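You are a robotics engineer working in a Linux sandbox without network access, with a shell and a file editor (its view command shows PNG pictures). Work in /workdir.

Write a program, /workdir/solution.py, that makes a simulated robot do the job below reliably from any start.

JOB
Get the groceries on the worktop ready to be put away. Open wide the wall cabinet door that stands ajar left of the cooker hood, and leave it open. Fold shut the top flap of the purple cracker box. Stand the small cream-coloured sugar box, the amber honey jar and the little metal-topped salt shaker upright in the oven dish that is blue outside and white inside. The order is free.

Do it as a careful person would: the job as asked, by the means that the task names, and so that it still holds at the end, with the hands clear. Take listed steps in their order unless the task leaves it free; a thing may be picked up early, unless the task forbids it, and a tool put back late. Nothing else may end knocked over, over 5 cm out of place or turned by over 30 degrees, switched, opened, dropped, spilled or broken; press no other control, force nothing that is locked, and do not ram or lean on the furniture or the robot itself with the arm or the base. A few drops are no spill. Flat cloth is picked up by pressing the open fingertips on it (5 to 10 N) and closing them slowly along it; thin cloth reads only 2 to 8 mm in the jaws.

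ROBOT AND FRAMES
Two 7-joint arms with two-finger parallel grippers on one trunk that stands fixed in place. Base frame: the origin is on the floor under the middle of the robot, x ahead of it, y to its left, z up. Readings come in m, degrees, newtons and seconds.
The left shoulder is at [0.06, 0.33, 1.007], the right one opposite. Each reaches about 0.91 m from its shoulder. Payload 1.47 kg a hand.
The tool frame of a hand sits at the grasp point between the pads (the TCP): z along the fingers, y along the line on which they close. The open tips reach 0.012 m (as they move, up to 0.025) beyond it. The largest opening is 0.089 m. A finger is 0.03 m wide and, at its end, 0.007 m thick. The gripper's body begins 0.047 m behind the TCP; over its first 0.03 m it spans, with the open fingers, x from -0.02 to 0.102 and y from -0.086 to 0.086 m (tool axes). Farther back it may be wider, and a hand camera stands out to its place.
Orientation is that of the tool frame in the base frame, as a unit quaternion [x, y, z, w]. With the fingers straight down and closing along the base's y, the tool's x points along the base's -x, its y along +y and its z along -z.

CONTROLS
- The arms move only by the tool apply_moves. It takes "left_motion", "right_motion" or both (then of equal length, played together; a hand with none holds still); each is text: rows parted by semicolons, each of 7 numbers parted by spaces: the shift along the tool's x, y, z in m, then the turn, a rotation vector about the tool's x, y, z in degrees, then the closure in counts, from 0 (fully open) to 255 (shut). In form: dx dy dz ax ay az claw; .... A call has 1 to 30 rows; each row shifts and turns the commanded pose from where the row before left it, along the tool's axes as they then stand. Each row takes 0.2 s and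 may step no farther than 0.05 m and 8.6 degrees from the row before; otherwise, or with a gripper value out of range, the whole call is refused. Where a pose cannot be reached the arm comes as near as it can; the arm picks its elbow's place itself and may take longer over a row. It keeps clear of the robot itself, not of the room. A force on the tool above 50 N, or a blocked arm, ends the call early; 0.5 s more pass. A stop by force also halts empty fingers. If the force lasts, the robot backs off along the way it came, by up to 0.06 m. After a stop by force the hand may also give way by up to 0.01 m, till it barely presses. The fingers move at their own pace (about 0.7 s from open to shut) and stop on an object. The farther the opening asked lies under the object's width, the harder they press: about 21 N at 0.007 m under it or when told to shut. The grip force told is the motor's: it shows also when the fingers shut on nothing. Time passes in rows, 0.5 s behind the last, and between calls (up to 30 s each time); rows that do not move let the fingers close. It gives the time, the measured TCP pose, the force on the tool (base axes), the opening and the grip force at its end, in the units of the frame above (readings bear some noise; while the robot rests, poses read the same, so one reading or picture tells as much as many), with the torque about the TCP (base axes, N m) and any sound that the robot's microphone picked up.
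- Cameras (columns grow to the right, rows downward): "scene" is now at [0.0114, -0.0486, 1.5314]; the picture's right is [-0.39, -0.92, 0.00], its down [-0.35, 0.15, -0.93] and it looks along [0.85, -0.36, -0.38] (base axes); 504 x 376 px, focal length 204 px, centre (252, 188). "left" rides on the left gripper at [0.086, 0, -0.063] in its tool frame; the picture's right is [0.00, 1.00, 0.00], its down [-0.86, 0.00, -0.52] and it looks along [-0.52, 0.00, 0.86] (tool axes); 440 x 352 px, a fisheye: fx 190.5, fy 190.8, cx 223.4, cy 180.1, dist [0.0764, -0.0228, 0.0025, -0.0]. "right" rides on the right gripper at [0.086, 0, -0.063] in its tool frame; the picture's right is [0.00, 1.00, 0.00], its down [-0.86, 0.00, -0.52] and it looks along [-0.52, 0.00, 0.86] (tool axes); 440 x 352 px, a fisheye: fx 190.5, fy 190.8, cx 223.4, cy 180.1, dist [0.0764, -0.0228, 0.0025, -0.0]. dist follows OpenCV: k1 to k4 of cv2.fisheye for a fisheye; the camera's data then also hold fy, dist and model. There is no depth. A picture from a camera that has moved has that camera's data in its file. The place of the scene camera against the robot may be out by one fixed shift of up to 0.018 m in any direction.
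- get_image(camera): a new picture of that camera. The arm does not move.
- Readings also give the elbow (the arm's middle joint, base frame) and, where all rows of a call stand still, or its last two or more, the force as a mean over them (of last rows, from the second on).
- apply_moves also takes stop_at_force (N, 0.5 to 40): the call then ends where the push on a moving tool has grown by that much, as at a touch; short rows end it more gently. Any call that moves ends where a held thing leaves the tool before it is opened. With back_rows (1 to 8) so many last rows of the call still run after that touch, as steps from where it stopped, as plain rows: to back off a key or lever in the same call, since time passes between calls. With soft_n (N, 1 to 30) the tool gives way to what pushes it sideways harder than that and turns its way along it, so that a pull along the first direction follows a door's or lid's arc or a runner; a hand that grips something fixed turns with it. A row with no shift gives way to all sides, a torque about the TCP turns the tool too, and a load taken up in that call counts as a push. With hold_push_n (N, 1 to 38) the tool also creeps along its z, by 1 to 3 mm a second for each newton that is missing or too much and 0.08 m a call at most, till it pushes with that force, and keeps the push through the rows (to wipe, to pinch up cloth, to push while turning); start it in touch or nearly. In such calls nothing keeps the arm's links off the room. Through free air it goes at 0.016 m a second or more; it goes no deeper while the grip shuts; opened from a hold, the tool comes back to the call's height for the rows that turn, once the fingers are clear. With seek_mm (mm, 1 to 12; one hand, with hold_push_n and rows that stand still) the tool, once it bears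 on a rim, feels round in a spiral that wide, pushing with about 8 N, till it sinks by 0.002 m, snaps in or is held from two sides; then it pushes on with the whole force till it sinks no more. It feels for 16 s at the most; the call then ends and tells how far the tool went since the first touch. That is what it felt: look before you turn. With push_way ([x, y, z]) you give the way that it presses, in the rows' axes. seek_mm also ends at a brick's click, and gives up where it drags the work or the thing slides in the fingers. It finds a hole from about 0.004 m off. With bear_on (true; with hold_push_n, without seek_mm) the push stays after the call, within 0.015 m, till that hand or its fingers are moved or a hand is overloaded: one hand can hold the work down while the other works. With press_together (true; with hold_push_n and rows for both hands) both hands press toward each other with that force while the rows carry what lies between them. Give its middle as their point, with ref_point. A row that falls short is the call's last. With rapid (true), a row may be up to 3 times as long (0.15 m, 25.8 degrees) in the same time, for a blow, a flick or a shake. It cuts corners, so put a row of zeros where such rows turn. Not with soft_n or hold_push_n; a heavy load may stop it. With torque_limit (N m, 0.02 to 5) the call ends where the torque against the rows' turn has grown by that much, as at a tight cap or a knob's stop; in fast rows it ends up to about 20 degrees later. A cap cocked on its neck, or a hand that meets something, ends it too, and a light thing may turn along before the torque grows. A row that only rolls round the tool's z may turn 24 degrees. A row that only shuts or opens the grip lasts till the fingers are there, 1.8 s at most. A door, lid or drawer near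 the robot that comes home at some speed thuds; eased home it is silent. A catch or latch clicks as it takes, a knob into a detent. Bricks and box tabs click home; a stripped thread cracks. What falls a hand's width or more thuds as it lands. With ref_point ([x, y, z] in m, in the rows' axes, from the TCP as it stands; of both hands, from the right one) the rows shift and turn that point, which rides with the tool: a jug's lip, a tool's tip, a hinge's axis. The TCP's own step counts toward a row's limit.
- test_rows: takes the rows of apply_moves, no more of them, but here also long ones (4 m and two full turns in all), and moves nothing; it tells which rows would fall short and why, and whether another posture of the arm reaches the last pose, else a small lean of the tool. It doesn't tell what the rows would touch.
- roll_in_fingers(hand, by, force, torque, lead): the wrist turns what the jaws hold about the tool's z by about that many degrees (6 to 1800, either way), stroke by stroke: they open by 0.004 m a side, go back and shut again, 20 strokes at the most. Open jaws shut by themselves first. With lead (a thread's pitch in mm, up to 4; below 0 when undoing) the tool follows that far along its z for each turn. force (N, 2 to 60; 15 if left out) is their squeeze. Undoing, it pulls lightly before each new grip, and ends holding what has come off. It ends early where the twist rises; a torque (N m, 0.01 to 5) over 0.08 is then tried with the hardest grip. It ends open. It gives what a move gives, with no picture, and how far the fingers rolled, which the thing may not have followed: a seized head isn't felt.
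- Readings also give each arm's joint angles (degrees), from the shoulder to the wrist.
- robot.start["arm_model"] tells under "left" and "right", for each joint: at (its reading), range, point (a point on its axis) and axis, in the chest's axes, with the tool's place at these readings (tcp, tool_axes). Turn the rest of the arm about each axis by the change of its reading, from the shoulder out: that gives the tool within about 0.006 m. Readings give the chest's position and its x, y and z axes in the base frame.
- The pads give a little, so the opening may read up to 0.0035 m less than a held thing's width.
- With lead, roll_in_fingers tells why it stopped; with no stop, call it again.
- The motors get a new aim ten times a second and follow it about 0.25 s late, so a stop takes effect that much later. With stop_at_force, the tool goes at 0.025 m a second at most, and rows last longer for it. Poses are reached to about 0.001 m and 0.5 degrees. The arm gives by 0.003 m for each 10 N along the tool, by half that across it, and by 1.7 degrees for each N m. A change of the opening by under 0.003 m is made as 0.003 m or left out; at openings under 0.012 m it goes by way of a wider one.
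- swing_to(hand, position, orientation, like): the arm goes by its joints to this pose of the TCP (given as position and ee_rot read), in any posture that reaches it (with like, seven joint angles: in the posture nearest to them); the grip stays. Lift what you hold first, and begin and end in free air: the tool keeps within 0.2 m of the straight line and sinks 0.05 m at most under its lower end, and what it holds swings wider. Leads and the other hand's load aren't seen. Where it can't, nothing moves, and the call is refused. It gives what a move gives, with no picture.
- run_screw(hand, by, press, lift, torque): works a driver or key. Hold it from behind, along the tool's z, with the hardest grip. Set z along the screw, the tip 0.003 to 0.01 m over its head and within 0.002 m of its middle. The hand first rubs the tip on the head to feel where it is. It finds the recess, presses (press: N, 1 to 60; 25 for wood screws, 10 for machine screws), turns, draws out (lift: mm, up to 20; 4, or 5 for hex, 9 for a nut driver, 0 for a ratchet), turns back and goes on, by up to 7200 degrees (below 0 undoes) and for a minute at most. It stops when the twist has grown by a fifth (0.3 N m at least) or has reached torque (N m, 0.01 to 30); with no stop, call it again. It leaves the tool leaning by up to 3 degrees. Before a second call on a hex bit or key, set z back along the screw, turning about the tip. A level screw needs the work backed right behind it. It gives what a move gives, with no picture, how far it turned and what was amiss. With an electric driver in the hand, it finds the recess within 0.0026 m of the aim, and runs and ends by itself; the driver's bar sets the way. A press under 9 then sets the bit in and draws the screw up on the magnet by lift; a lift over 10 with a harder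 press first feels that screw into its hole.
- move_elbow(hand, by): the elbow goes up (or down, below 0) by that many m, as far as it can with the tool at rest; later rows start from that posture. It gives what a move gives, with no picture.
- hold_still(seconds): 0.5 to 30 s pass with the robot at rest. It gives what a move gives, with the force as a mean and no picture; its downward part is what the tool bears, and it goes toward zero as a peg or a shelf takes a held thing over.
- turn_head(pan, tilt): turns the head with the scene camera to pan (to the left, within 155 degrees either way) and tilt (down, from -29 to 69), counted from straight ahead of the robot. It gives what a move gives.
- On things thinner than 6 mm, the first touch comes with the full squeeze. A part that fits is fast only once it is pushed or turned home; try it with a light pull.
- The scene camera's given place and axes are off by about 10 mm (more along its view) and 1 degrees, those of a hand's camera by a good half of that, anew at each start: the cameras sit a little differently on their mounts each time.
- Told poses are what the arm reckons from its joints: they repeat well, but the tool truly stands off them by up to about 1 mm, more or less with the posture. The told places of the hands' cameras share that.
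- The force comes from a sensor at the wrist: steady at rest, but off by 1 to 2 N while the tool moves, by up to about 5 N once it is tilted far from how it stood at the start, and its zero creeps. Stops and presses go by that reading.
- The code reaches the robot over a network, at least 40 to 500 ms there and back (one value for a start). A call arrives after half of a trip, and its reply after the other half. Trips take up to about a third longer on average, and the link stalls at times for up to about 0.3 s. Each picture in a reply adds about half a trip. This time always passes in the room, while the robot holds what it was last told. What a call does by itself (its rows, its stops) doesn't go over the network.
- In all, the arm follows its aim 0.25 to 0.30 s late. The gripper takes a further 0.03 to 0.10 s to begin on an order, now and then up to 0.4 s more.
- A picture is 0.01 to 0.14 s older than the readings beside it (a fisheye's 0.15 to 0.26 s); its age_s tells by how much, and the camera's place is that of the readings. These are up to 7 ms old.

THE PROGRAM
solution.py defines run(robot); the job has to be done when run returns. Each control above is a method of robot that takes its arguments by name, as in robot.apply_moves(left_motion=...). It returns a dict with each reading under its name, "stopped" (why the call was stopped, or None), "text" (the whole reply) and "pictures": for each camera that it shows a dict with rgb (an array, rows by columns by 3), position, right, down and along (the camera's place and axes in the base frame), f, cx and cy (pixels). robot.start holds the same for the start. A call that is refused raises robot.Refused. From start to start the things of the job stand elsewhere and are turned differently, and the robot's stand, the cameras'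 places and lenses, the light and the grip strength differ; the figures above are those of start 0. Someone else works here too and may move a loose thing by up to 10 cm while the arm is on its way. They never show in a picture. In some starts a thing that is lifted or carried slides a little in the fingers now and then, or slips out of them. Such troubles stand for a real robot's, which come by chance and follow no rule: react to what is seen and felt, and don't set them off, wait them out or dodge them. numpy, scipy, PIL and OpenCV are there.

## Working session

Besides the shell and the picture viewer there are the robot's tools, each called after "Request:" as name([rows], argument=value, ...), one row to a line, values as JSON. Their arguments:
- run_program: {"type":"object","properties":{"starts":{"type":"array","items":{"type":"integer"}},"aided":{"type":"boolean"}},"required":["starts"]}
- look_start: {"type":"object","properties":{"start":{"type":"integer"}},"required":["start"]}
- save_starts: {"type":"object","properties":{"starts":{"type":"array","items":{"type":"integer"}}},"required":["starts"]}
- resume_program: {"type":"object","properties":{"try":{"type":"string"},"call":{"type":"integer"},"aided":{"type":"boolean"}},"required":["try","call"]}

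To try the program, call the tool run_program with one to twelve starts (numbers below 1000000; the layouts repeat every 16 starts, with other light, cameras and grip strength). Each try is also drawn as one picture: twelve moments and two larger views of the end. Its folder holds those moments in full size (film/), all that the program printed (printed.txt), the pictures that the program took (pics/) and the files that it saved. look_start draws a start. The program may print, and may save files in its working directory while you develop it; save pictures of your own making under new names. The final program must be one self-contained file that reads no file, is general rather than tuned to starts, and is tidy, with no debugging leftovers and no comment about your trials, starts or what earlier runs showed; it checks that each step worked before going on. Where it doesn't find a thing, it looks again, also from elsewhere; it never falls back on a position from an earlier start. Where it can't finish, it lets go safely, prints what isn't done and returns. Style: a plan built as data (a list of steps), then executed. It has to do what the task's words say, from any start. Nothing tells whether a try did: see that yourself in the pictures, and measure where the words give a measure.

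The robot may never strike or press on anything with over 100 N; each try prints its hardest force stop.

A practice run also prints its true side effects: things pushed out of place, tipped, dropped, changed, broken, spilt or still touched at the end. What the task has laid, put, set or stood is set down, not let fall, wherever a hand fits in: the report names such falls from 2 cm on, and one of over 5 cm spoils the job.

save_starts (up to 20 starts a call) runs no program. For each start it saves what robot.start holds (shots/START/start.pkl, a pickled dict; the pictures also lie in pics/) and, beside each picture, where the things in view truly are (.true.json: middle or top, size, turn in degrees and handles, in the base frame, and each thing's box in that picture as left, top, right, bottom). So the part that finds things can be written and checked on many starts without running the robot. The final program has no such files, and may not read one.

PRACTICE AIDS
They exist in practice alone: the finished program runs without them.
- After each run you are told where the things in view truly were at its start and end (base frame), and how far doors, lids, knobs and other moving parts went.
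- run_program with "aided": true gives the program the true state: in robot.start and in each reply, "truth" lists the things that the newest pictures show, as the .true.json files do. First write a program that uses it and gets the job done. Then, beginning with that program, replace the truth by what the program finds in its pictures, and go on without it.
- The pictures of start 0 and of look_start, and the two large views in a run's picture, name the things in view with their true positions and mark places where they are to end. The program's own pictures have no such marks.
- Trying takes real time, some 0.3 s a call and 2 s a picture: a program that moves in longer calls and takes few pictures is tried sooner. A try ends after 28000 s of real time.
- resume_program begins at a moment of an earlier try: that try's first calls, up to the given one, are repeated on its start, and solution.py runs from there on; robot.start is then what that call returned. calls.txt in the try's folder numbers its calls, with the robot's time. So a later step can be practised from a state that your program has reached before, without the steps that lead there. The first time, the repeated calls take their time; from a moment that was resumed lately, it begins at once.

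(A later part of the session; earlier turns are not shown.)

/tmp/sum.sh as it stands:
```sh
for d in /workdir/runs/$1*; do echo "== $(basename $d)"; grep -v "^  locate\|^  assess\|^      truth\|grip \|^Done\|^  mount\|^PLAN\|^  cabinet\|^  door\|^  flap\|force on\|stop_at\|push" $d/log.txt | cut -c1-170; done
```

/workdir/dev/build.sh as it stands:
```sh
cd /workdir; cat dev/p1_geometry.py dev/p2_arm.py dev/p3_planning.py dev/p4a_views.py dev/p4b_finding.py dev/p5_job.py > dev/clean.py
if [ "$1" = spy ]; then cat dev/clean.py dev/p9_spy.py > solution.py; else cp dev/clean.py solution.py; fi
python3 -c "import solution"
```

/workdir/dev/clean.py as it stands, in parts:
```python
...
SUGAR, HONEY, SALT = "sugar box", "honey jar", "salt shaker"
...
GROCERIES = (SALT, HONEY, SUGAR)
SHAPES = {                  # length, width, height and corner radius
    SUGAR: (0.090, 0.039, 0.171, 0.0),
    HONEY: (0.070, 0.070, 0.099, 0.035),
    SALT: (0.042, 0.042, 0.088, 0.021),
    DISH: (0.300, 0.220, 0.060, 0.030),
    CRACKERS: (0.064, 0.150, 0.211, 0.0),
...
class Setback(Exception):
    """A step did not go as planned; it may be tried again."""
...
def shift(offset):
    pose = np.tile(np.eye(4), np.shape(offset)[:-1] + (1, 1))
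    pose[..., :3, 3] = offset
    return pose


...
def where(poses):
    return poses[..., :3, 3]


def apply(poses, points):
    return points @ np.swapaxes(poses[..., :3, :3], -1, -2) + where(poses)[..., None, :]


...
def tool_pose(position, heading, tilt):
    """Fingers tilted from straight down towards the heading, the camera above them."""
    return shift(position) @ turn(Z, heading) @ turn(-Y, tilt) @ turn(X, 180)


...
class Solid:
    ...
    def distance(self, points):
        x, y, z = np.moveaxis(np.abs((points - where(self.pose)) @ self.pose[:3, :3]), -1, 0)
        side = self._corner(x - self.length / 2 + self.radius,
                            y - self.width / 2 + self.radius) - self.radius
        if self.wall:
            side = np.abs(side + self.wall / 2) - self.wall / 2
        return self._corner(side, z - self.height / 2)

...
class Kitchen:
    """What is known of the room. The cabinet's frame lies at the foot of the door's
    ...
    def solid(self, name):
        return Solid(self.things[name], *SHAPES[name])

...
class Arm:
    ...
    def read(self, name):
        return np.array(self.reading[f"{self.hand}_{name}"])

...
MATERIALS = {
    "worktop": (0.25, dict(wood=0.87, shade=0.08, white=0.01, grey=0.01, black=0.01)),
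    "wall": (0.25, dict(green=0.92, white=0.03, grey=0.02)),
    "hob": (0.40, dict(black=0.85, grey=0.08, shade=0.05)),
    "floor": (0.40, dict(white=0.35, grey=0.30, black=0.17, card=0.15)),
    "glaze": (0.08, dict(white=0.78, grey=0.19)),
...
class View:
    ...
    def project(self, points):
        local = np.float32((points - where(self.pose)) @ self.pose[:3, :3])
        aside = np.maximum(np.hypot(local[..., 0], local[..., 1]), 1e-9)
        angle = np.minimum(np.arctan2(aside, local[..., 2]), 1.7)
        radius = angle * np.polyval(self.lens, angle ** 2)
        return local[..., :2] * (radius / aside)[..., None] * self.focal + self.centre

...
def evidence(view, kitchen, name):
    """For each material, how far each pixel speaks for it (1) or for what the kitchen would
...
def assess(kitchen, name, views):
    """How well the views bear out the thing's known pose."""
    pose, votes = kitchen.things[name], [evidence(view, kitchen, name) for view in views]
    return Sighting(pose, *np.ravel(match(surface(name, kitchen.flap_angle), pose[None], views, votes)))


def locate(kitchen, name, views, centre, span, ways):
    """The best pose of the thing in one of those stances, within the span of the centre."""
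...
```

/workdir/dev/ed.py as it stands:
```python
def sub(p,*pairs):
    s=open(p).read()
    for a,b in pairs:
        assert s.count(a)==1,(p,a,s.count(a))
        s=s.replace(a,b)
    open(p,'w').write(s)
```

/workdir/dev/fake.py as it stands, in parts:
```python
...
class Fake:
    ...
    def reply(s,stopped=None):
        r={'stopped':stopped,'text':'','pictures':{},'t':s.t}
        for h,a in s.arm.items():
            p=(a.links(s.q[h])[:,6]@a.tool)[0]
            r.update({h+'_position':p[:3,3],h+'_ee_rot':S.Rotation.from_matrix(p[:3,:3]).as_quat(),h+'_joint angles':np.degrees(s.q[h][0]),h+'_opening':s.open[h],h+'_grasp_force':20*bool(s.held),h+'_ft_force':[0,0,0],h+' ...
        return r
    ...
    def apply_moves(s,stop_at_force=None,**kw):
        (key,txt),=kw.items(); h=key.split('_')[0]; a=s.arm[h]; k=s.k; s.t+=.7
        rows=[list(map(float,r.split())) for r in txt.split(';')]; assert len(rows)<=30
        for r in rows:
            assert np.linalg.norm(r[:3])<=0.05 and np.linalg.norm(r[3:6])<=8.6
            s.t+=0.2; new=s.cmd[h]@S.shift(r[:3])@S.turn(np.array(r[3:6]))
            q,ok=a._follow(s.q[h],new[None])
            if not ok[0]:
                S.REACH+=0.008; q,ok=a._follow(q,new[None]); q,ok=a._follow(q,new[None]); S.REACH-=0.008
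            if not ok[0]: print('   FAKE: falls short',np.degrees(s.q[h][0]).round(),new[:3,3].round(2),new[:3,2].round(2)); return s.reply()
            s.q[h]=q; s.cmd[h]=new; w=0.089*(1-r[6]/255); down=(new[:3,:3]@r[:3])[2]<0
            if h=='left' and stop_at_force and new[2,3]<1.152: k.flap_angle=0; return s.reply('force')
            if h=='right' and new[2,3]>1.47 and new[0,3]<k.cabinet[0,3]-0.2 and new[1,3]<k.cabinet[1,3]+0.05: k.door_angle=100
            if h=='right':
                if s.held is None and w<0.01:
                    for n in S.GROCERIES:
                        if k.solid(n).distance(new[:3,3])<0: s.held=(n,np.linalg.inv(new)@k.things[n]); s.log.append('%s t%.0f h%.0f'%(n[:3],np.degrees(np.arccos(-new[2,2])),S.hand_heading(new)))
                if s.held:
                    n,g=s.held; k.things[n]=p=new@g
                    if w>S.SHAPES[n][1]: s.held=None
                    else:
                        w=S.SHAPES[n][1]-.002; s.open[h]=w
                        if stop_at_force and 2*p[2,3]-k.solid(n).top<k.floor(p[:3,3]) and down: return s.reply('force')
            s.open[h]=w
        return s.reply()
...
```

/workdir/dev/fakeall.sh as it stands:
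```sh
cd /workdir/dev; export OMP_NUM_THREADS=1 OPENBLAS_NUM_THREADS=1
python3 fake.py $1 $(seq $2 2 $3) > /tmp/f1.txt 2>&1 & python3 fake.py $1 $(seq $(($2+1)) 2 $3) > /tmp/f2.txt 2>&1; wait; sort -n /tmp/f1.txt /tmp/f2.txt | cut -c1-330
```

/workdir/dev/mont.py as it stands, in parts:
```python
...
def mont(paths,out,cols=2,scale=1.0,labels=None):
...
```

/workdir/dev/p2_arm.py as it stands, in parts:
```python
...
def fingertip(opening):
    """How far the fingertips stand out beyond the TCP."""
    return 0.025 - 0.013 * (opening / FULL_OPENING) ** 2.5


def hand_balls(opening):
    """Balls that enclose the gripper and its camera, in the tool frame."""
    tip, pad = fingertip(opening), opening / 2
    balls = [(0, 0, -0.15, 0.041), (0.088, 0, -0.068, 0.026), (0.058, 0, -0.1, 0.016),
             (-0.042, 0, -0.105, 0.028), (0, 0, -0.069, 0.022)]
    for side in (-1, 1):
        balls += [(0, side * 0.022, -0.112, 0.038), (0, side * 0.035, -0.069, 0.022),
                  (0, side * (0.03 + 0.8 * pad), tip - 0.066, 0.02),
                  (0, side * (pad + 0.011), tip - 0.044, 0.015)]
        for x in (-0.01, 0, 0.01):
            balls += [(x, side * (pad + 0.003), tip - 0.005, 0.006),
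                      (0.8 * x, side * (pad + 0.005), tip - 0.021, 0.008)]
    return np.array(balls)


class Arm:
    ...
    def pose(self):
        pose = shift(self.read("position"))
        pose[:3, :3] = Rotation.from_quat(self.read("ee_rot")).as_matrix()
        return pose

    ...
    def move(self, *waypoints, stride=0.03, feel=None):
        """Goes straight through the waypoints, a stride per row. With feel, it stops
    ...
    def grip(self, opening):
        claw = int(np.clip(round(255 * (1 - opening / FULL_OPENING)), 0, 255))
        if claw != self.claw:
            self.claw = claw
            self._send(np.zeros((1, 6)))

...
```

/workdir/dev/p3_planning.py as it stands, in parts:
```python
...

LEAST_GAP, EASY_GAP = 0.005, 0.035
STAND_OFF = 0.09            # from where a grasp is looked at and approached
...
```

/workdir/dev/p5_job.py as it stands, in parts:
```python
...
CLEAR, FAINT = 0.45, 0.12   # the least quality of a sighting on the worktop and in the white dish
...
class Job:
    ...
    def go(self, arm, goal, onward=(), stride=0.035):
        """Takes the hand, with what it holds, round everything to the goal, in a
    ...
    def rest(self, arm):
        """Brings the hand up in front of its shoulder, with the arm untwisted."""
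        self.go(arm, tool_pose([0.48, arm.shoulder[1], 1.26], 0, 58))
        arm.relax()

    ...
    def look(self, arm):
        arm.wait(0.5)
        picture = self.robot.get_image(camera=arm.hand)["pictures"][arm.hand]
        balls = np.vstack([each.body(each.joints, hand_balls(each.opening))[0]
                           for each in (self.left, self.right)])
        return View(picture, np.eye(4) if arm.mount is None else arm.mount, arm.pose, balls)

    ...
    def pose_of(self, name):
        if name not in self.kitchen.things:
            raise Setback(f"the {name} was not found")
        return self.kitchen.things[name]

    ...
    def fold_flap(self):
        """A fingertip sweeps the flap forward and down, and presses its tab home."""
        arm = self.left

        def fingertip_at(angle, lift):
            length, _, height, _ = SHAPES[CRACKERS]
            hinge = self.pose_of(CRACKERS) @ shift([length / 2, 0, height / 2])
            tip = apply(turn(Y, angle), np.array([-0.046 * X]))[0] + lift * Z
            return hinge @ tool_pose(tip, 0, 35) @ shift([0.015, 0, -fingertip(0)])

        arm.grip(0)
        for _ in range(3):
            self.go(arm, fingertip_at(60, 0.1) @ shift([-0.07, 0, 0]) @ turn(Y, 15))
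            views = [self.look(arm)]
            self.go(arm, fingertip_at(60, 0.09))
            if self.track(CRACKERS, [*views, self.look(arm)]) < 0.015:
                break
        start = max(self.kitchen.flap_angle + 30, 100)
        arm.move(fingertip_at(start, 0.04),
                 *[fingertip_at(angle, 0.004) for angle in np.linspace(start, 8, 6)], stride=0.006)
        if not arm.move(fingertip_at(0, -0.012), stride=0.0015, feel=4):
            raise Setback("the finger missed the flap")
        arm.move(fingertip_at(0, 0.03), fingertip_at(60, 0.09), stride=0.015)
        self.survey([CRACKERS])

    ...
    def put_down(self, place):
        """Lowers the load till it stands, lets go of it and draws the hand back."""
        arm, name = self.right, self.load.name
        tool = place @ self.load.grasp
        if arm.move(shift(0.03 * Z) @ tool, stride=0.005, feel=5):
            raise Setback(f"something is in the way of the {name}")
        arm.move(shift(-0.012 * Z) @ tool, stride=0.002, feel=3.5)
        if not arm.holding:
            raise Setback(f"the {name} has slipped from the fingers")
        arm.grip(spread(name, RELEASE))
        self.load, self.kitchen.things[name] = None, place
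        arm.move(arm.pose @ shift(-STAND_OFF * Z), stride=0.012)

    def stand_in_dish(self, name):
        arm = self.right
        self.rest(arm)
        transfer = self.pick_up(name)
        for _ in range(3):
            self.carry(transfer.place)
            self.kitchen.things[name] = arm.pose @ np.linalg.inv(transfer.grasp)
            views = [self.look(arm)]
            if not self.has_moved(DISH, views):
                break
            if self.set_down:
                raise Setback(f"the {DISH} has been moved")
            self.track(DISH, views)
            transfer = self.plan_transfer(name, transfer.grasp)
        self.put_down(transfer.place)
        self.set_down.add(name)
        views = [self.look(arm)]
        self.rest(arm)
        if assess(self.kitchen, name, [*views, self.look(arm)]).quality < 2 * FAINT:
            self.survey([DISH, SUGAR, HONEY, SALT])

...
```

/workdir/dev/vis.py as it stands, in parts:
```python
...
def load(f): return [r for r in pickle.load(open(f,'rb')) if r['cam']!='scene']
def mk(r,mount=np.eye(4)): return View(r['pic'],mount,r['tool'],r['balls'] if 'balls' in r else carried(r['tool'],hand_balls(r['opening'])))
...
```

```bash
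cd /workdir/dev; export OMP_NUM_THREADS=1 OPENBLAS_NUM_THREADS=1; python3 - <<'E'
from ed import sub
sub('p3_planning.py',('LEAST_GAP, EASY_GAP = 0.005, 0.035','LEAST_GAP, EASY_GAP = 0.005, 0.045'))
sub('p5_job.py',
('''        """Lowers the load till it stands, lets go of it and draws the hand back."""''',
'''        """Lowers the load till it stands (sooner, if it has slid down in the fingers),
        lets go of it and draws the hand back."""'''),
('shift(0.03 * Z) @ tool, stride=0.005, feel=5)','shift(0.044 * Z) @ tool, stride=0.005, feel=5)'),
('''    def stand_in_dish(self, name):''','''    def pat(self, name):
        """Presses a box's flap home, since the pads lift it when the box slides between them."""
        arm = self.right
        top = where(self.pose_of(name)) + Z * SHAPES[name][2] / 2
        touching = fingertip_on(shift(top - where(arm.pose)) @ arm.pose)
        arm.grip(0)
        self.go(arm, shift(0.035 * Z) @ touching, [touching])
        if not arm.move(shift(-0.01 * Z) @ touching, stride=0.002, feel=3.5):
            raise Setback(f"the {name} does not stand where it was set down")
        arm.move(shift(0.035 * Z) @ touching, stride=0.012)

    def stand_in_dish(self, name):'''),
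('''        views = [self.look(arm)]
        self.rest(arm)
        if assess(self.kitchen, name, [*views, self.look(arm)]).quality < 2 * FAINT:''',
'''        views = [self.look(arm)]
        if name == SUGAR:
            self.pat(name)
        self.rest(arm)
        if assess(self.kitchen, name, [*views, self.look(arm)]).quality < FAINT:'''),
('''            return hinge @ tool_pose(tip, 0, 35) @ shift([0.015, 0, -fingertip(0)])''','''            return fingertip_on(hinge @ tool_pose(tip, 0, 35))'''))
sub('p2_arm.py',
('''def hand_balls(opening):''','''def fingertip_on(pose):
    """The tool pose that brings the shut fingertips' lower corner to the pose."""
    return pose @ shift([0.015 * np.clip(10 * pose[2, 0], -1, 1), 0, -fingertip(0)])


def hand_balls(opening):'''))
sub('fake.py',("            if h=='right' and new[2,3]>1.47","            if h=='right' and stop_at_force and w<.01 and not s.held and down and k.solid(S.SUGAR).distance(S.apply(new,np.array([[-.015,0,.025],[.015,0,.025]]))).min()<0: return s.reply('force')\n            if h=='right' and new[2,3]>1.47"))
E
sh build.sh; sh fakeall.sh plain 0 15 | cut -c1-150; grep -n "Z \* (WORKTOP + OVER" p3_planning.py
```

```text
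0  253s/11s hon t35 h5, sal t35 h-32, sug t30 h44 | 
1  247s/10s hon t35 h-9, sal t35 h-44, sug t30 h23 | 
2  249s/12s hon t35 h17, sal t35 h16, sug t40 h17 | 
3  247s/11s hon t35 h1, sal t35 h-16, sug t30 h35 | 
4  245s/10s hon t20 h-51, sal t20 h-32, sug t40 h-33 | 
5  247s/12s sal t35 h9, hon t35 h5, sug t30 h-97 | 
6  252s/12s sal t35 h-37, sug t30 h63, hon t35 h20 | 
7  261s/10s sug t50 h-22, sal t45 h1, hon t35 h17 | 
8  256s/10s hon t35 h10, sal t35 h1, sug t40 h1 | 
9  254s/10s sal t35 h37, hon t35 h15, sug t40 h-91 | 
10  248s/11s hon t20 h68, sal t20 h-34, sug t40 h5 | 
11  258s/13s hon t55 h36, sal t35 h-71, sug t40 h-56 | 
12  252s/11s hon t45 h-3, sal t35 h-9, sug t40 h-48 | 
13  254s/14s sal t35 h12, hon t35 h59, sug t40 h13 | 
14  254s/11s hon t35 h-27, sal t35 h-61, sug t40 h-22 | 
15  247s/13s hon t35 h45, sal t35 h-10, sug t40 h-7 | 
107:    return shift(Z * (WORKTOP + OVER_RIM + SHAPES[name][2] / 2 - place[..., 2, 3:])) @ place
```

```bash
cd /workdir/dev; sh build.sh spy
```

```text
(no output)
```

Request:
run_program(starts=[32,33,34,35,40,41,47], aided=true)

```text
start 32: the program ran to its end; ended at 1468 s after 830 calls; force stops 0; side effects: none; picture: runs/012_start32/film.png
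truly, at the start (base frame, m): middle wall cabinet right door middle [0.578, -0.589, 1.846], turned to 29.0 degrees (shut 0.0, open 100.0); cracker box flap middle [0.562, 0.19, 1.158], turned to 59.9 degrees (shut 0.0, open 190.0); sugar box middle [0.544, -0.578, 1.0], turned 44.0 degrees; oven dish middle [0.699, -0.085, 0.945], turned -6.0 degrees; honey jar middle [0.482, -0.318, 0.963], turned -100.0 degrees; salt shaker middle [0.799, -0.45, 0.959], turned 148.0 degrees; lid middle [0.482, -0.318, 1.007], turned -100.0 degrees; cracker sleeve middle [0.55, 0.224, 1.019], turned -90.0 degrees; cracker box middle [0.55, 0.19, 1.02], turned -90.0 degrees; cracker sleeve middle [0.55, 0.156, 1.019], turned -70.0 degrees; sugar box flap middle [0.547, -0.581, 1.085], turned to -0.0 degrees (shut 0.0, open 190.0)
truly, at the end (base frame, m): middle wall cabinet right door middle [0.478, -0.782, 1.846], turned to 100.0 degrees (shut 0.0, open 100.0); cracker box flap middle [0.545, 0.19, 1.125], turned to -0.0 degrees (shut 0.0, open 190.0); sugar box middle [0.759, -0.137, 1.006], turned 0.0 degrees; oven dish middle [0.699, -0.085, 0.945], turned -6.0 degrees; honey jar middle [0.482, -0.318, 0.963], turned -100.0 degrees; salt shaker middle [0.769, -0.062, 0.965], turned -147.0 degrees; lid middle [0.482, -0.318, 1.007], turned -100.0 degrees; cracker box middle [0.55, 0.19, 1.02], turned -90.0 degrees; sugar box flap middle [0.759, -0.141, 1.091], turned to -0.0 degrees (shut 0.0, open 190.0)
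truly, parts that move: middle wall cabinet right door turns from 0 (shut) to 100 (open) degrees: 29 at the start, 29 to 100 on the way, 100 at the end; cracker box flap turns from 0 (shut) to 190 (open) degrees: 59.9 at the start, -0 to 59.9 on the way, -0 at the end; sugar box flap turns from 0 (shut) to 190 (open) degrees: -0 at the start, -0 to -0 on the way, -0 at the end; front left burner knob turns from 0 (shut) to 160 (open) degrees: 0 at the start, 0 to 0 on the way, 0 at the end; toaster browning dial turns from 0 (shut) to 250 (open) degrees: 100 at the start, 100 to 100 on the way, 100 at the end; toaster lever slides from 0 (shut) to 76 (open) mm: -0 at the start, -0 to -0 on the way, -0 at the end; wide top drawer slides from 0 (shut) to 480 (open) mm: 0 at the start, 0 to 0 on the way, 0 at the end; back left burner knob turns from 0 (shut) to 160 (open) degrees: 0 at the start, 0 to 0 on the way, 0 at the end

start 33: the program ran to its end; ended at 344 s after 183 calls; force stops 0; side effects: none; picture: runs/012_start33/film.png
truly, at the start (base frame, m): middle wall cabinet right door middle [0.578, -0.639, 1.846], turned to 29.0 degrees (shut 0.0, open 100.0); cracker box flap middle [0.562, 0.14, 1.158], turned to 59.9 degrees (shut 0.0, open 190.0); sugar box middle [0.503, -0.502, 1.0], turned 23.0 degrees; oven dish middle [0.642, -0.11, 0.945], turned 168.0 degrees; honey jar middle [0.545, -0.332, 0.963], turned -159.0 degrees; salt shaker middle [0.712, -0.455, 0.959], turned -179.0 degrees; sugar box flap middle [0.505, -0.506, 1.085], turned to -0.0 degrees (shut 0.0, open 190.0); lid middle [0.545, -0.332, 1.007], turned -159.0 degrees; cracker sleeve middle [0.55, 0.174, 1.019], turned -90.0 degrees; cracker box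 middle [0.55, 0.14, 1.02], turned -90.0 degrees; cracker sleeve middle [0.55, 0.106, 1.019], turned -70.0 degrees
truly, at the end (base frame, m): middle wall cabinet right door middle [0.478, -0.832, 1.846], turned to 100.0 degrees (shut 0.0, open 100.0); cracker box flap middle [0.545, 0.14, 1.125], turned to -0.0 degrees (shut 0.0, open 190.0); sugar box middle [0.59, -0.148, 1.006], turned -11.0 degrees; oven dish middle [0.642, -0.11, 0.945], turned 168.0 degrees; honey jar middle [0.711, -0.124, 0.969], turned -142.0 degrees; salt shaker middle [0.605, -0.072, 0.965], turned -109.0 degrees; sugar box flap middle [0.589, -0.152, 1.091], turned to -0.0 degrees (shut 0.0, open 190.0); cracker box middle [0.55, 0.14, 1.02], turned -90.0 degrees; lid middle [0.711, -0.124, 1.013], turned -142.0 degrees
truly, parts that move: middle wall cabinet right door turns from 0 (shut) to 100 (open) degrees: 29 at the start, 29 to 100 on the way, 100 at the end; cracker box flap turns from 0 (shut) to 190 (open) degrees: 59.9 at the start, -0 to 59.9 on the way, -0 at the end; sugar box flap turns from 0 (shut) to 190 (open) degrees: -0 at the start, -0 to 0.1 on the way, -0 at the end; front left burner knob turns from 0 (shut) to 160 (open) degrees: 0 at the start, 0 to 0 on the way, 0 at the end; toaster browning dial turns from 0 (shut) to 250 (open) degrees: 100 at the start, 100 to 100 on the way, 100 at the end; toaster lever slides from 0 (shut) to 76 (open) mm: -0 at the start, -0 to -0 on the way, -0 at the end; wide top drawer slides from 0 (shut) to 480 (open) mm: 0 at the start, 0 to 0 on the way, 0 at the end; middle wall cabinet left door turns from 0 (shut) to 94 (open) degrees: 0 at the start, 0 to 0 on the way, 0 at the end

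start 34: the program ran to its end; ended at 832 s after 425 calls; force stops 0; side effects: none; picture: runs/012_start34/film.png
truly, at the start (base frame, m): middle wall cabinet right door middle [0.528, -0.539, 1.846], turned to 29.0 degrees (shut 0.0, open 100.0); cracker box flap middle [0.512, 0.24, 1.158], turned to 59.9 degrees (shut 0.0, open 190.0); sugar box middle [0.48, -0.387, 1.0], turned 17.0 degrees; oven dish middle [0.584, 0.02, 0.945], turned 178.0 degrees; honey jar middle [0.43, -0.202, 0.963], turned -148.0 degrees; salt shaker middle [0.834, -0.159, 0.959], turned -134.0 degrees; sugar box flap middle [0.481, -0.391, 1.085], turned to -0.0 degrees (shut 0.0, open 190.0); lid middle [0.43, -0.202, 1.007], turned -148.0 degrees; cracker sleeve middle [0.5, 0.274, 1.019], turned -90.0 degrees; cracker box middle [0.5, 0.24, 1.02], turned -90.0 degrees; cracker sleeve middle [0.5, 0.206, 1.019], turned -70.0 degrees
truly, at the end (base frame, m): middle wall cabinet right door middle [0.428, -0.732, 1.846], turned to 100.0 degrees (shut 0.0, open 100.0); cracker box flap middle [0.495, 0.24, 1.125], turned to -0.0 degrees (shut 0.0, open 190.0); sugar box middle [0.632, -0.026, 1.006], turned -2.0 degrees; oven dish middle [0.584, 0.02, 0.945], turned 178.0 degrees; honey jar middle [0.524, 0.038, 0.969], turned -155.0 degrees; salt shaker middle [0.654, 0.05, 0.965], turned -116.0 degrees; lid middle [0.524, 0.038, 1.013], turned -155.0 degrees; sugar box flap middle [0.632, -0.03, 1.091], turned to -0.0 degrees (shut 0.0, open 190.0); cracker box middle [0.5, 0.24, 1.02], turned -90.0 degrees
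truly, parts that move: middle wall cabinet right door turns from 0 (shut) to 100 (open) degrees: 29 at the start, 29 to 100 on the way, 100 at the end; cracker box flap turns from 0 (shut) to 190 (open) degrees: 59.9 at the start, -0 to 59.9 on the way, -0 at the end; sugar box flap turns from 0 (shut) to 190 (open) degrees: -0 at the start, -0 to -0 on the way, -0 at the end; front left burner knob turns from 0 (shut) to 160 (open) degrees: 0 at the start, 0 to 0 on the way, 0 at the end; back left burner knob turns from 0 (shut) to 160 (open) degrees: 0 at the start, 0 to 0 on the way, 0 at the end; toaster browning dial turns from 0 (shut) to 250 (open) degrees: 100 at the start, 100 to 100 on the way, 100 at the end; toaster lever slides from 0 (shut) to 76 (open) mm: -0 at the start, -0 to -0 on the way, -0 at the end; middle wall cabinet left door turns from 0 (shut) to 94 (open) degrees: 0 at the start, 0 to 0 on the way, 0 at the end

start 35: the program ran to its end; ended at 1249 s after 746 calls; force stops 0; side effects: none; picture: runs/012_start35/film.png
truly, at the start (base frame, m): middle wall cabinet right door middle [0.528, -0.589, 1.846], turned to 29.0 degrees (shut 0.0, open 100.0); cracker box flap middle [0.512, 0.19, 1.158], turned to 59.9 degrees (shut 0.0, open 190.0); sugar box middle [0.562, -0.462, 1.0], turned -145.0 degrees; oven dish middle [0.607, -0.075, 0.945], turned -9.0 degrees; honey jar middle [0.445, -0.35, 0.963], turned 31.0 degrees; salt shaker middle [0.585, -0.321, 0.959], turned -151.0 degrees; lid middle [0.445, -0.35, 1.007], turned 31.0 degrees; cracker sleeve middle [0.5, 0.224, 1.019], turned -90.0 degrees; sugar box flap middle [0.56, -0.459, 1.085], turned to -0.0 degrees (shut 0.0, open 190.0);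 cracker box middle [0.5, 0.19, 1.02], turned -90.0 degrees; cracker sleeve middle [0.5, 0.156, 1.019], turned -70.0 degrees
truly, at the end (base frame, m): middle wall cabinet right door middle [0.428, -0.782, 1.846], turned to 100.0 degrees (shut 0.0, open 100.0); cracker box flap middle [0.495, 0.19, 1.125], turned to -0.0 degrees (shut 0.0, open 190.0); sugar box middle [0.686, -0.082, 1.006], turned -98.0 degrees; oven dish middle [0.607, -0.075, 0.945], turned -9.0 degrees; honey jar middle [0.598, -0.039, 0.969], turned 76.0 degrees; salt shaker middle [0.537, -0.104, 0.965], turned -81.0 degrees; lid middle [0.598, -0.039, 1.013], turned 76.0 degrees; sugar box flap middle [0.682, -0.081, 1.091], turned to -0.0 degrees (shut 0.0, open 190.0); cracker box middle [0.5, 0.19, 1.02], turned -90.0 degrees
truly, parts that move: middle wall cabinet right door turns from 0 (shut) to 100 (open) degrees: 29 at the start, 29 to 100 on the way, 100 at the end; cracker box flap turns from 0 (shut) to 190 (open) degrees: 59.9 at the start, -0 to 59.9 on the way, -0 at the end; sugar box flap turns from 0 (shut) to 190 (open) degrees: -0 at the start, -0 to 0.8 on the way, -0 at the end; front left burner knob turns from 0 (shut) to 160 (open) degrees: 0 at the start, 0 to 0 on the way, 0 at the end; toaster browning dial turns from 0 (shut) to 250 (open) degrees: 100 at the start, 100 to 100 on the way, 100 at the end; toaster lever slides from 0 (shut) to 76 (open) mm: -0 at the start, -0 to -0 on the way, -0 at the end; wide top drawer slides from 0 (shut) to 480 (open) mm: 0 at the start, 0 to 0 on the way, 0 at the end; middle wall cabinet left door turns from 0 (shut) to 94 (open) degrees: 0 at the start, 0 to 0 on the way, 0 at the end

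start 40: the program ran to its end; ended at 357 s after 190 calls; force stops 0; side effects: none; picture: runs/012_start40/film.png
truly, at the start (base frame, m): middle wall cabinet right door middle [0.628, -0.539, 1.846], turned to 29.0 degrees (shut 0.0, open 100.0); cracker box flap middle [0.612, 0.24, 1.158], turned to 59.9 degrees (shut 0.0, open 190.0); sugar box middle [0.704, -0.548, 1.0], turned 1.0 degrees; oven dish middle [0.66, 0.0, 0.945], turned 0.0 degrees; honey jar middle [0.589, -0.281, 0.963], turned 160.0 degrees; salt shaker middle [0.868, -0.296, 0.959], turned 76.0 degrees; lid middle [0.589, -0.281, 1.007], turned 160.0 degrees; cracker sleeve middle [0.6, 0.274, 1.019], turned -90.0 degrees; cracker box middle [0.6, 0.24, 1.02], turned -90.0 degrees; cracker sleeve middle [0.6, 0.206, 1.019], turned -70.0 degrees
truly, at the end (base frame, m): middle wall cabinet right door middle [0.528, -0.732, 1.846], turned to 100.0 degrees (shut 0.0, open 100.0); cracker box flap middle [0.595, 0.24, 1.125], turned to -0.0 degrees (shut 0.0, open 190.0); sugar box middle [0.614, -0.045, 1.006], turned -3.0 degrees; oven dish middle [0.66, 0.0, 0.945], turned 0.0 degrees; honey jar middle [0.725, 0.004, 0.969], turned -173.0 degrees; salt shaker middle [0.628, 0.033, 0.965], turned 109.0 degrees; sugar box flap middle [0.614, -0.048, 1.091], turned to -0.0 degrees (shut 0.0, open 190.0); cracker box middle [0.6, 0.24, 1.02], turned -90.0 degrees; lid middle [0.725, 0.004, 1.013], turned -173.0 degrees
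truly, parts that move: middle wall cabinet right door turns from 0 (shut) to 100 (open) degrees: 29 at the start, 29 to 100 on the way, 100 at the end; cracker box flap turns from 0 (shut) to 190 (open) degrees: 59.9 at the start, -0 to 59.9 on the way, -0 at the end; front left burner knob turns from 0 (shut) to 160 (open) degrees: 0 at the start, 0 to 0 on the way, 0 at the end; sugar box flap turns from 0 (shut) to 190 (open) degrees: -0 at the start, -0 to -0 on the way, -0 at the end; back left burner knob turns from 0 (shut) to 160 (open) degrees: 0 at the start, 0 to 0 on the way, 0 at the end; wide top drawer slides from 0 (shut) to 480 (open) mm: 0 at the start, 0 to 0 on the way, 0 at the end; middle wall cabinet left door turns from 0 (shut) to 94 (open) degrees: 0 at the start, 0 to 0 on the way, 0 at the end

start 41: the program ran to its end; ended at 349 s after 190 calls; force stops 0; side effects: none; picture: runs/012_start41/film.png
truly, at the start (base frame, m): middle wall cabinet right door middle [0.578, -0.589, 1.846], turned to 29.0 degrees (shut 0.0, open 100.0); cracker box flap middle [0.562, 0.19, 1.158], turned to 59.9 degrees (shut 0.0, open 190.0); sugar box middle [0.537, -0.611, 1.0], turned 89.0 degrees; oven dish middle [0.733, -0.064, 0.945], turned -14.0 degrees; honey jar middle [0.52, -0.26, 0.963], turned -90.0 degrees; salt shaker middle [0.47, -0.35, 0.959], turned 112.0 degrees; lid middle [0.52, -0.26, 1.007], turned -90.0 degrees; cracker sleeve middle [0.55, 0.224, 1.019], turned -90.0 degrees; cracker box middle [0.55, 0.19, 1.02], turned -90.0 degrees; cracker sleeve middle [0.55, 0.156, 1.019], turned -70.0 degrees; sugar box flap middle [0.541, -0.611, 1.085], turned to -0.0 degrees (shut 0.0, open 190.0)
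truly, at the end (base frame, m): middle wall cabinet right door middle [0.478, -0.782, 1.846], turned to 100.0 degrees (shut 0.0, open 100.0); cracker box flap middle [0.545, 0.19, 1.125], turned to -0.0 degrees (shut 0.0, open 190.0); sugar box middle [0.764, -0.111, 1.006], turned 167.0 degrees; oven dish middle [0.733, -0.064, 0.945], turned -14.0 degrees; honey jar middle [0.684, -0.046, 0.969], turned -110.0 degrees; salt shaker middle [0.774, -0.038, 0.965], turned 89.0 degrees; cracker box middle [0.55, 0.19, 1.02], turned -90.0 degrees; lid middle [0.684, -0.046, 1.013], turned -110.0 degrees; sugar box flap middle [0.765, -0.108, 1.091], turned to -0.0 degrees (shut 0.0, open 190.0)
truly, parts that move: middle wall cabinet right door turns from 0 (shut) to 100 (open) degrees: 29 at the start, 29 to 100 on the way, 100 at the end; cracker box flap turns from 0 (shut) to 190 (open) degrees: 59.9 at the start, -0 to 59.9 on the way, -0 at the end; sugar box flap turns from 0 (shut) to 190 (open) degrees: -0 at the start, -0 to 0.5 on the way, -0 at the end; front left burner knob turns from 0 (shut) to 160 (open) degrees: 0 at the start, 0 to 0 on the way, 0 at the end; toaster browning dial turns from 0 (shut) to 250 (open) degrees: 100 at the start, 100 to 100 on the way, 100 at the end; toaster lever slides from 0 (shut) to 76 (open) mm: -0 at the start, -0 to -0 on the way, -0 at the end; wide top drawer slides from 0 (shut) to 480 (open) mm: 0 at the start, 0 to 0 on the way, 0 at the end; back left burner knob turns from 0 (shut) to 160 (open) degrees: 0 at the start, 0 to 0 on the way, 0 at the end

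start 47: the program ran to its end; ended at 352 s after 190 calls; force stops 0; side effects: none; picture: runs/012_start47/film.png
truly, at the start (base frame, m): middle wall cabinet right door middle [0.578, -0.589, 1.846], turned to 29.0 degrees (shut 0.0, open 100.0); cracker box flap middle [0.562, 0.19, 1.158], turned to 59.9 degrees (shut 0.0, open 190.0); sugar box middle [0.704, -0.321, 1.0], turned 173.0 degrees; oven dish middle [0.668, -0.065, 0.945], turned -172.0 degrees; honey jar middle [0.543, -0.271, 0.963], turned -150.0 degrees; salt shaker middle [0.715, -0.49, 0.959], turned 125.0 degrees; lid middle [0.543, -0.271, 1.007], turned -150.0 degrees; cracker sleeve middle [0.55, 0.224, 1.019], turned -90.0 degrees; cracker box middle [0.55, 0.19, 1.02], turned -90.0 degrees; cracker sleeve middle [0.55, 0.156, 1.019], turned -70.0 degrees; sugar box flap middle [0.704, -0.317, 1.085], turned to -0.0 degrees (shut 0.0, open 190.0)
truly, at the end (base frame, m): middle wall cabinet right door middle [0.478, -0.782, 1.846], turned to 100.0 degrees (shut 0.0, open 100.0); cracker box flap middle [0.545, 0.19, 1.125], turned to -0.0 degrees (shut 0.0, open 190.0); sugar box middle [0.629, -0.115, 1.006], turned -174.0 degrees; oven dish middle [0.668, -0.065, 0.945], turned -172.0 degrees; honey jar middle [0.735, -0.055, 0.969], turned 172.0 degrees; salt shaker middle [0.621, -0.039, 0.965], turned 168.0 degrees; sugar box flap middle [0.629, -0.111, 1.091], turned to -0.0 degrees (shut 0.0, open 190.0); cracker box middle [0.55, 0.19, 1.02], turned -90.0 degrees
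truly, parts that move: middle wall cabinet right door turns from 0 (shut) to 100 (open) degrees: 29 at the start, 29 to 100 on the way, 100 at the end; cracker box flap turns from 0 (shut) to 190 (open) degrees: 59.9 at the start, -0 to 59.9 on the way, -0 at the end; sugar box flap turns from 0 (shut) to 190 (open) degrees: -0 at the start, -0 to -0 on the way, -0 at the end; front left burner knob turns from 0 (shut) to 160 (open) degrees: 0 at the start, 0 to 0 on the way, 0 at the end; toaster browning dial turns from 0 (shut) to 250 (open) degrees: 100 at the start, 100 to 100 on the way, 100 at the end; toaster lever slides from 0 (shut) to 76 (open) mm: -0 at the start, -0 to -0 on the way, -0 at the end; wide top drawer slides from 0 (shut) to 480 (open) mm: 0 at the start, 0 to 0 on the way, 0 at the end; middle wall cabinet left door turns from 0 (shut) to 94 (open) degrees: 0 at the start, 0 to 0 on the way, 0 at the end
```

```bash
sh /tmp/sum.sh 012
```

```text
== 012_start32
Setback in trying to stand the honey jar in the oven dish: the honey jar is no longer where it was.
Setback in trying to stand the honey jar in the oven dish: the honey jar is no longer where it was.
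Setback in trying to stand the honey jar in the oven dish: the honey jar is no longer where it was.
Setback in trying to stand the honey jar in the oven dish: the honey jar is no longer where it was.
Setback in trying to stand the honey jar in the oven dish: the honey jar is no longer where it was.
Setback in trying to stand the honey jar in the oven dish: the honey jar is no longer where it was.
Setback in trying to stand the honey jar in the oven dish: the honey jar is no longer where it was.
Setback in trying to stand the honey jar in the oven dish: the honey jar is no longer where it was.
Setback in trying to stand the honey jar in the oven dish: the honey jar is no longer where it was.
Setback in trying to stand the honey jar in the oven dish: the honey jar is no longer where it was.
Setback in trying to stand the honey jar in the oven dish: the honey jar is no longer where it was.
Setback in trying to stand the honey jar in the oven dish: the honey jar is no longer where it was.
Setback in trying to stand the honey jar in the oven dish: the honey jar is no longer where it was.
Setback in trying to stand the honey jar in the oven dish: the honey jar is no longer where it was.
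Setback in trying to stand the honey jar in the oven dish: the honey jar is no longer where it was.
Setback in trying to stand the honey jar in the oven dish: the honey jar is no longer where it was.
Setback in trying to stand the honey jar in the oven dish: the honey jar is no longer where it was.
Setback in trying to stand the honey jar in the oven dish: the honey jar is no longer where it was.
NOT DONE: stand the honey jar in the oven dish
END sim 1468s cpu 251s
== 012_start33
END sim 344s cpu 40s
== 012_start34
Setback in trying to stand the honey jar in the oven dish: the honey jar is no longer where it was.
Setback in trying to stand the honey jar in the oven dish: the honey jar is no longer where it was.
Setback in trying to stand the honey jar in the oven dish: the honey jar is no longer where it was.
Setback in trying to stand the honey jar in the oven dish: the honey jar is no longer where it was.
Setback in trying to stand the honey jar in the oven dish: the honey jar is no longer where it was.
Setback in trying to stand the honey jar in the oven dish: the honey jar is no longer where it was.
END sim 831s cpu 144s
== 012_start35
Setback in trying to stand the honey jar in the oven dish: the honey jar is no longer where it was.
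Setback in trying to stand the honey jar in the oven dish: the honey jar is no longer where it was.
Setback in trying to stand the honey jar in the oven dish: the honey jar is no longer where it was.
Setback in trying to stand the honey jar in the oven dish: the honey jar is no longer where it was.
Setback in trying to stand the honey jar in the oven dish: the honey jar is no longer where it was.
Setback in trying to stand the honey jar in the oven dish: the honey jar is no longer where it was.
Setback in trying to stand the salt shaker in the oven dish: the salt shaker is no longer where it was.
Setback in trying to stand the salt shaker in the oven dish: the salt shaker is no longer where it was.
Setback in trying to stand the salt shaker in the oven dish: the salt shaker is no longer where it was.
Setback in trying to stand the salt shaker in the oven dish: the salt shaker is no longer where it was.
Setback in trying to stand the salt shaker in the oven dish: the salt shaker is no longer where it was.
Setback in trying to stand the salt shaker in the oven dish: the salt shaker is no longer where it was.
Setback in trying to stand the honey jar in the oven dish: the honey jar is no longer where it was.
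Setback in trying to stand the honey jar in the oven dish: the honey jar is no longer where it was.
Setback in trying to stand the honey jar in the oven dish: the honey jar is no longer where it was.
END sim 1249s cpu 272s
== 012_start40
END sim 357s cpu 41s
== 012_start41
END sim 349s cpu 39s
== 012_start47
END sim 351s cpu 40s
```

```bash
cd /workdir/runs; for s in 32 34 35; do echo $s; grep -B1 "no longer" 012_start$s/log.txt | grep locate | sed -n '1p;2p;7p;8p' | cut -c1-100; done; for d in 012*; do echo $d $(grep -m5 "locate" $d/log.txt | grep -o "q[-0-9.]* s[0-9.]*" | tr '\n' ' '); done
```

```text
32
  locate[15] honey jar   [ 0.481 -0.322] q0.32 s1.0 err [-1 -4  2]
  locate[25] honey jar   [ 0.477 -0.32 ] q0.30 s1.0 err [-5 -2  2]
  locate[96] honey jar   [ 0.481 -0.316] q0.31 s1.0 err [-1  2  2]
  locate[106] honey jar   [ 0.48  -0.322] q0.32 s1.0 err [-2 -4  2]
34
  locate[15] honey jar   [ 0.43  -0.204] q0.42 s1.0 err [ 0 -2  2]
  locate[25] honey jar   [ 0.425 -0.203] q0.43 s1.0 err [-5 -1  2]
35
  locate[15] honey jar   [ 0.441 -0.346] q0.30 s1.0 err [-4  4  2]
  locate[25] honey jar   [ 0.444 -0.347] q0.31 s1.0 err [-1  3  2]
  locate[75] salt shaker [ 0.583 -0.32 ] q0.42 s1.0 err [-2  1  0]
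  locate[85] salt shaker [ 0.583 -0.32 ] q0.41 s1.0 err [-2  1  0]
012_start32 q0.92 s4.0 q0.75 s2.7 q0.87 s3.2 q0.68 s3.8 q0.72 s4.0
012_start33 q0.93 s4.0 q0.76 s2.7 q0.95 s3.0 q0.67 s4.0 q0.92 s4.0
012_start34 q0.92 s3.8 q0.76 s2.7 q0.91 s3.2 q0.67 s3.9 q0.75 s4.0
012_start35 q0.92 s4.0 q0.74 s2.7 q0.90 s3.0 q0.57 s3.0 q0.72 s4.0
012_start40 q0.92 s3.9 q0.75 s2.7 q0.90 s3.7 q0.70 s4.0 q0.74 s4.0
012_start41 q0.93 s4.0 q0.78 s2.6 q0.79 s3.3 q0.67 s4.0 q0.81 s2.9
012_start47 q0.95 s4.0 q0.75 s2.7 q0.92 s4.0 q0.82 s3.8 q0.95 s4.0
```

```bash
cd /workdir/dev; export OMP_NUM_THREADS=1 OPENBLAS_NUM_THREADS=1; cat > /tmp/t10.py <<'E'
exec(open('/workdir/dev/vis.py').read())
ims=[]
for run,i,n in (('012_start32',15,HONEY),('012_start34',15,HONEY),('012_start35',15,HONEY),('012_start35',75,SALT)):
    R=load(f'/workdir/runs/{run}/record.pkl'); r=R[i]; v=mk(r,r['mount']); k=Kitchen(**r['kitchen'])
    votes,heard=evidence(v,k,n); c=v.project(where(k.things[n])).astype(int); sl=np.s_[max(c[1]-60,0):c[1]+60,max(c[0]-60,0):c[0]+60]
    mats={HONEY:('jar','gilt'),SALT:('salt','chrome')}[n]
    ims.append(Image.fromarray(np.uint8(v.rgb[sl])))
    for m in mats: ims.append(Image.fromarray(np.uint8(127+127*votes[list(MATERIALS).index(m)][sl])).convert('RGB'))
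mont(ims,'/workdir/dev/m1.png',6,2.0,['']*12)
E
python3 /tmp/t10.py
```

```text
(no output)
```

View /workdir/dev/m1.png

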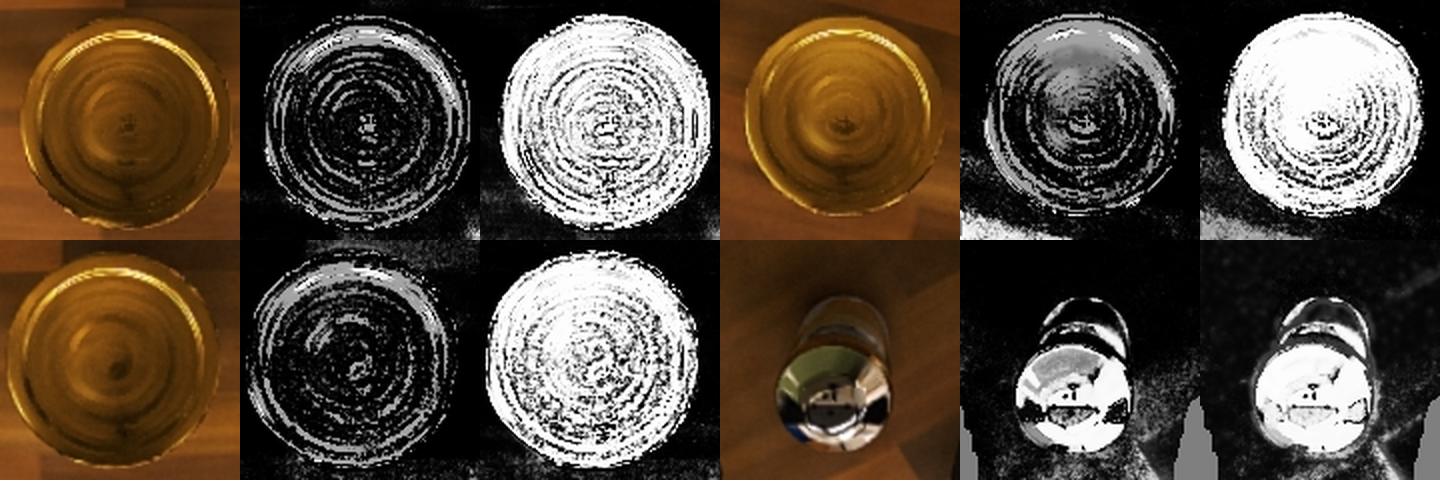

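```bash
cd /workdir/dev; export OMP_NUM_THREADS=1 OPENBLAS_NUM_THREADS=1; cat > /tmp/b1.py <<'E'
exec(open('/workdir/dev/vis.py').read())
# cache the close views: target = the grocery nearest the tool's axis
out=[]
for f in sorted(glob.glob('/workdir/runs/01[0-9]*/record.pkl')):
    R=load(f); seen={}
    for r in R:
        if r['tag'].split()[-1]!='pick_up' or not r['alltruth']: continue
        k=Kitchen(**r['kitchen']); p=where(r['tool']@shift(.07*Z))
        n=min([n for n in GROCERIES if n in k.things],key=lambda n:np.linalg.norm(where(k.things[n])[:2]-p[:2]))
        seen[n]=seen.get(n,0)+1
        if seen[n]<=2: out.append((f.split('/')[-2],n,r))
pickle.dump(out,open('/workdir/dev/close.pkl','wb')); print(len(out))
E
python3 /tmp/b1.py; cat > /tmp/b2.py <<'E'
exec(open('/workdir/dev/vis.py').read())
exec(sys.argv[1]); names=sys.argv[2:] or ['ho','sa','su']
res={}
for run,n,r in pickle.load(open('/workdir/dev/close.pkl','rb')):
    if n[:2] not in names: continue
    k=Kitchen(**r['kitchen']); t=r['alltruth'][n]
    if t['tilt']>20: continue
    s=locate(k,n,[mk(r,r['mount'])],where(k.things[n])[:2],.05,[np.eye(4)])
    e=(where(s.pose)-t['centre'])*1e3; side=e@r['tool'][:3,1]; fwd=e@np.cross(r['tool'][:3,1],Z)
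    res.setdefault(n,[]).append((side,fwd,s.quality,s.shown,np.degrees(np.arccos(-r['tool'][2,2]))))
for n,a in res.items():
    a=np.array(a); print(n,len(a),'side rms %.1f max %.1f'%(np.sqrt((a[:,0]**2).mean()),abs(a[:,0]).max()),'fwd mean %.1f sd %.1f max %.1f'%(a[:,1].mean(),a[:,1].std(),abs(a[:,1]).max()),'q',np.percentile(a[:,2],[0,10,50]).round(2),'s min %.2f'%a[:,3].min())
E
python3 /tmp/b2.py "pass" & python3 /tmp/b2.py "MATERIALS['jar']=(0.45, dict(amber=0.50, white=0.18, grey=0.16, gold=0.10, shade=0.03))" ho; wait
```

```text
96
honey jar 32 side rms 1.7 max 3.6 fwd mean 1.6 sd 1.8 max 6.3 q [0.37 0.52 0.71] s min 0.98
honey jar 32 side rms 1.8 max 3.8 fwd mean 1.9 sd 1.6 max 4.7 q [0.3  0.45 0.66] s min 0.98
salt shaker 32 side rms 1.6 max 3.4 fwd mean 1.2 sd 1.7 max 4.1 q [0.39 0.57 0.74] s min 1.00
sugar box 32 side rms 2.0 max 4.7 fwd mean 1.3 sd 1.3 max 4.5 q [0.76 0.93 0.96] s min 0.83
```

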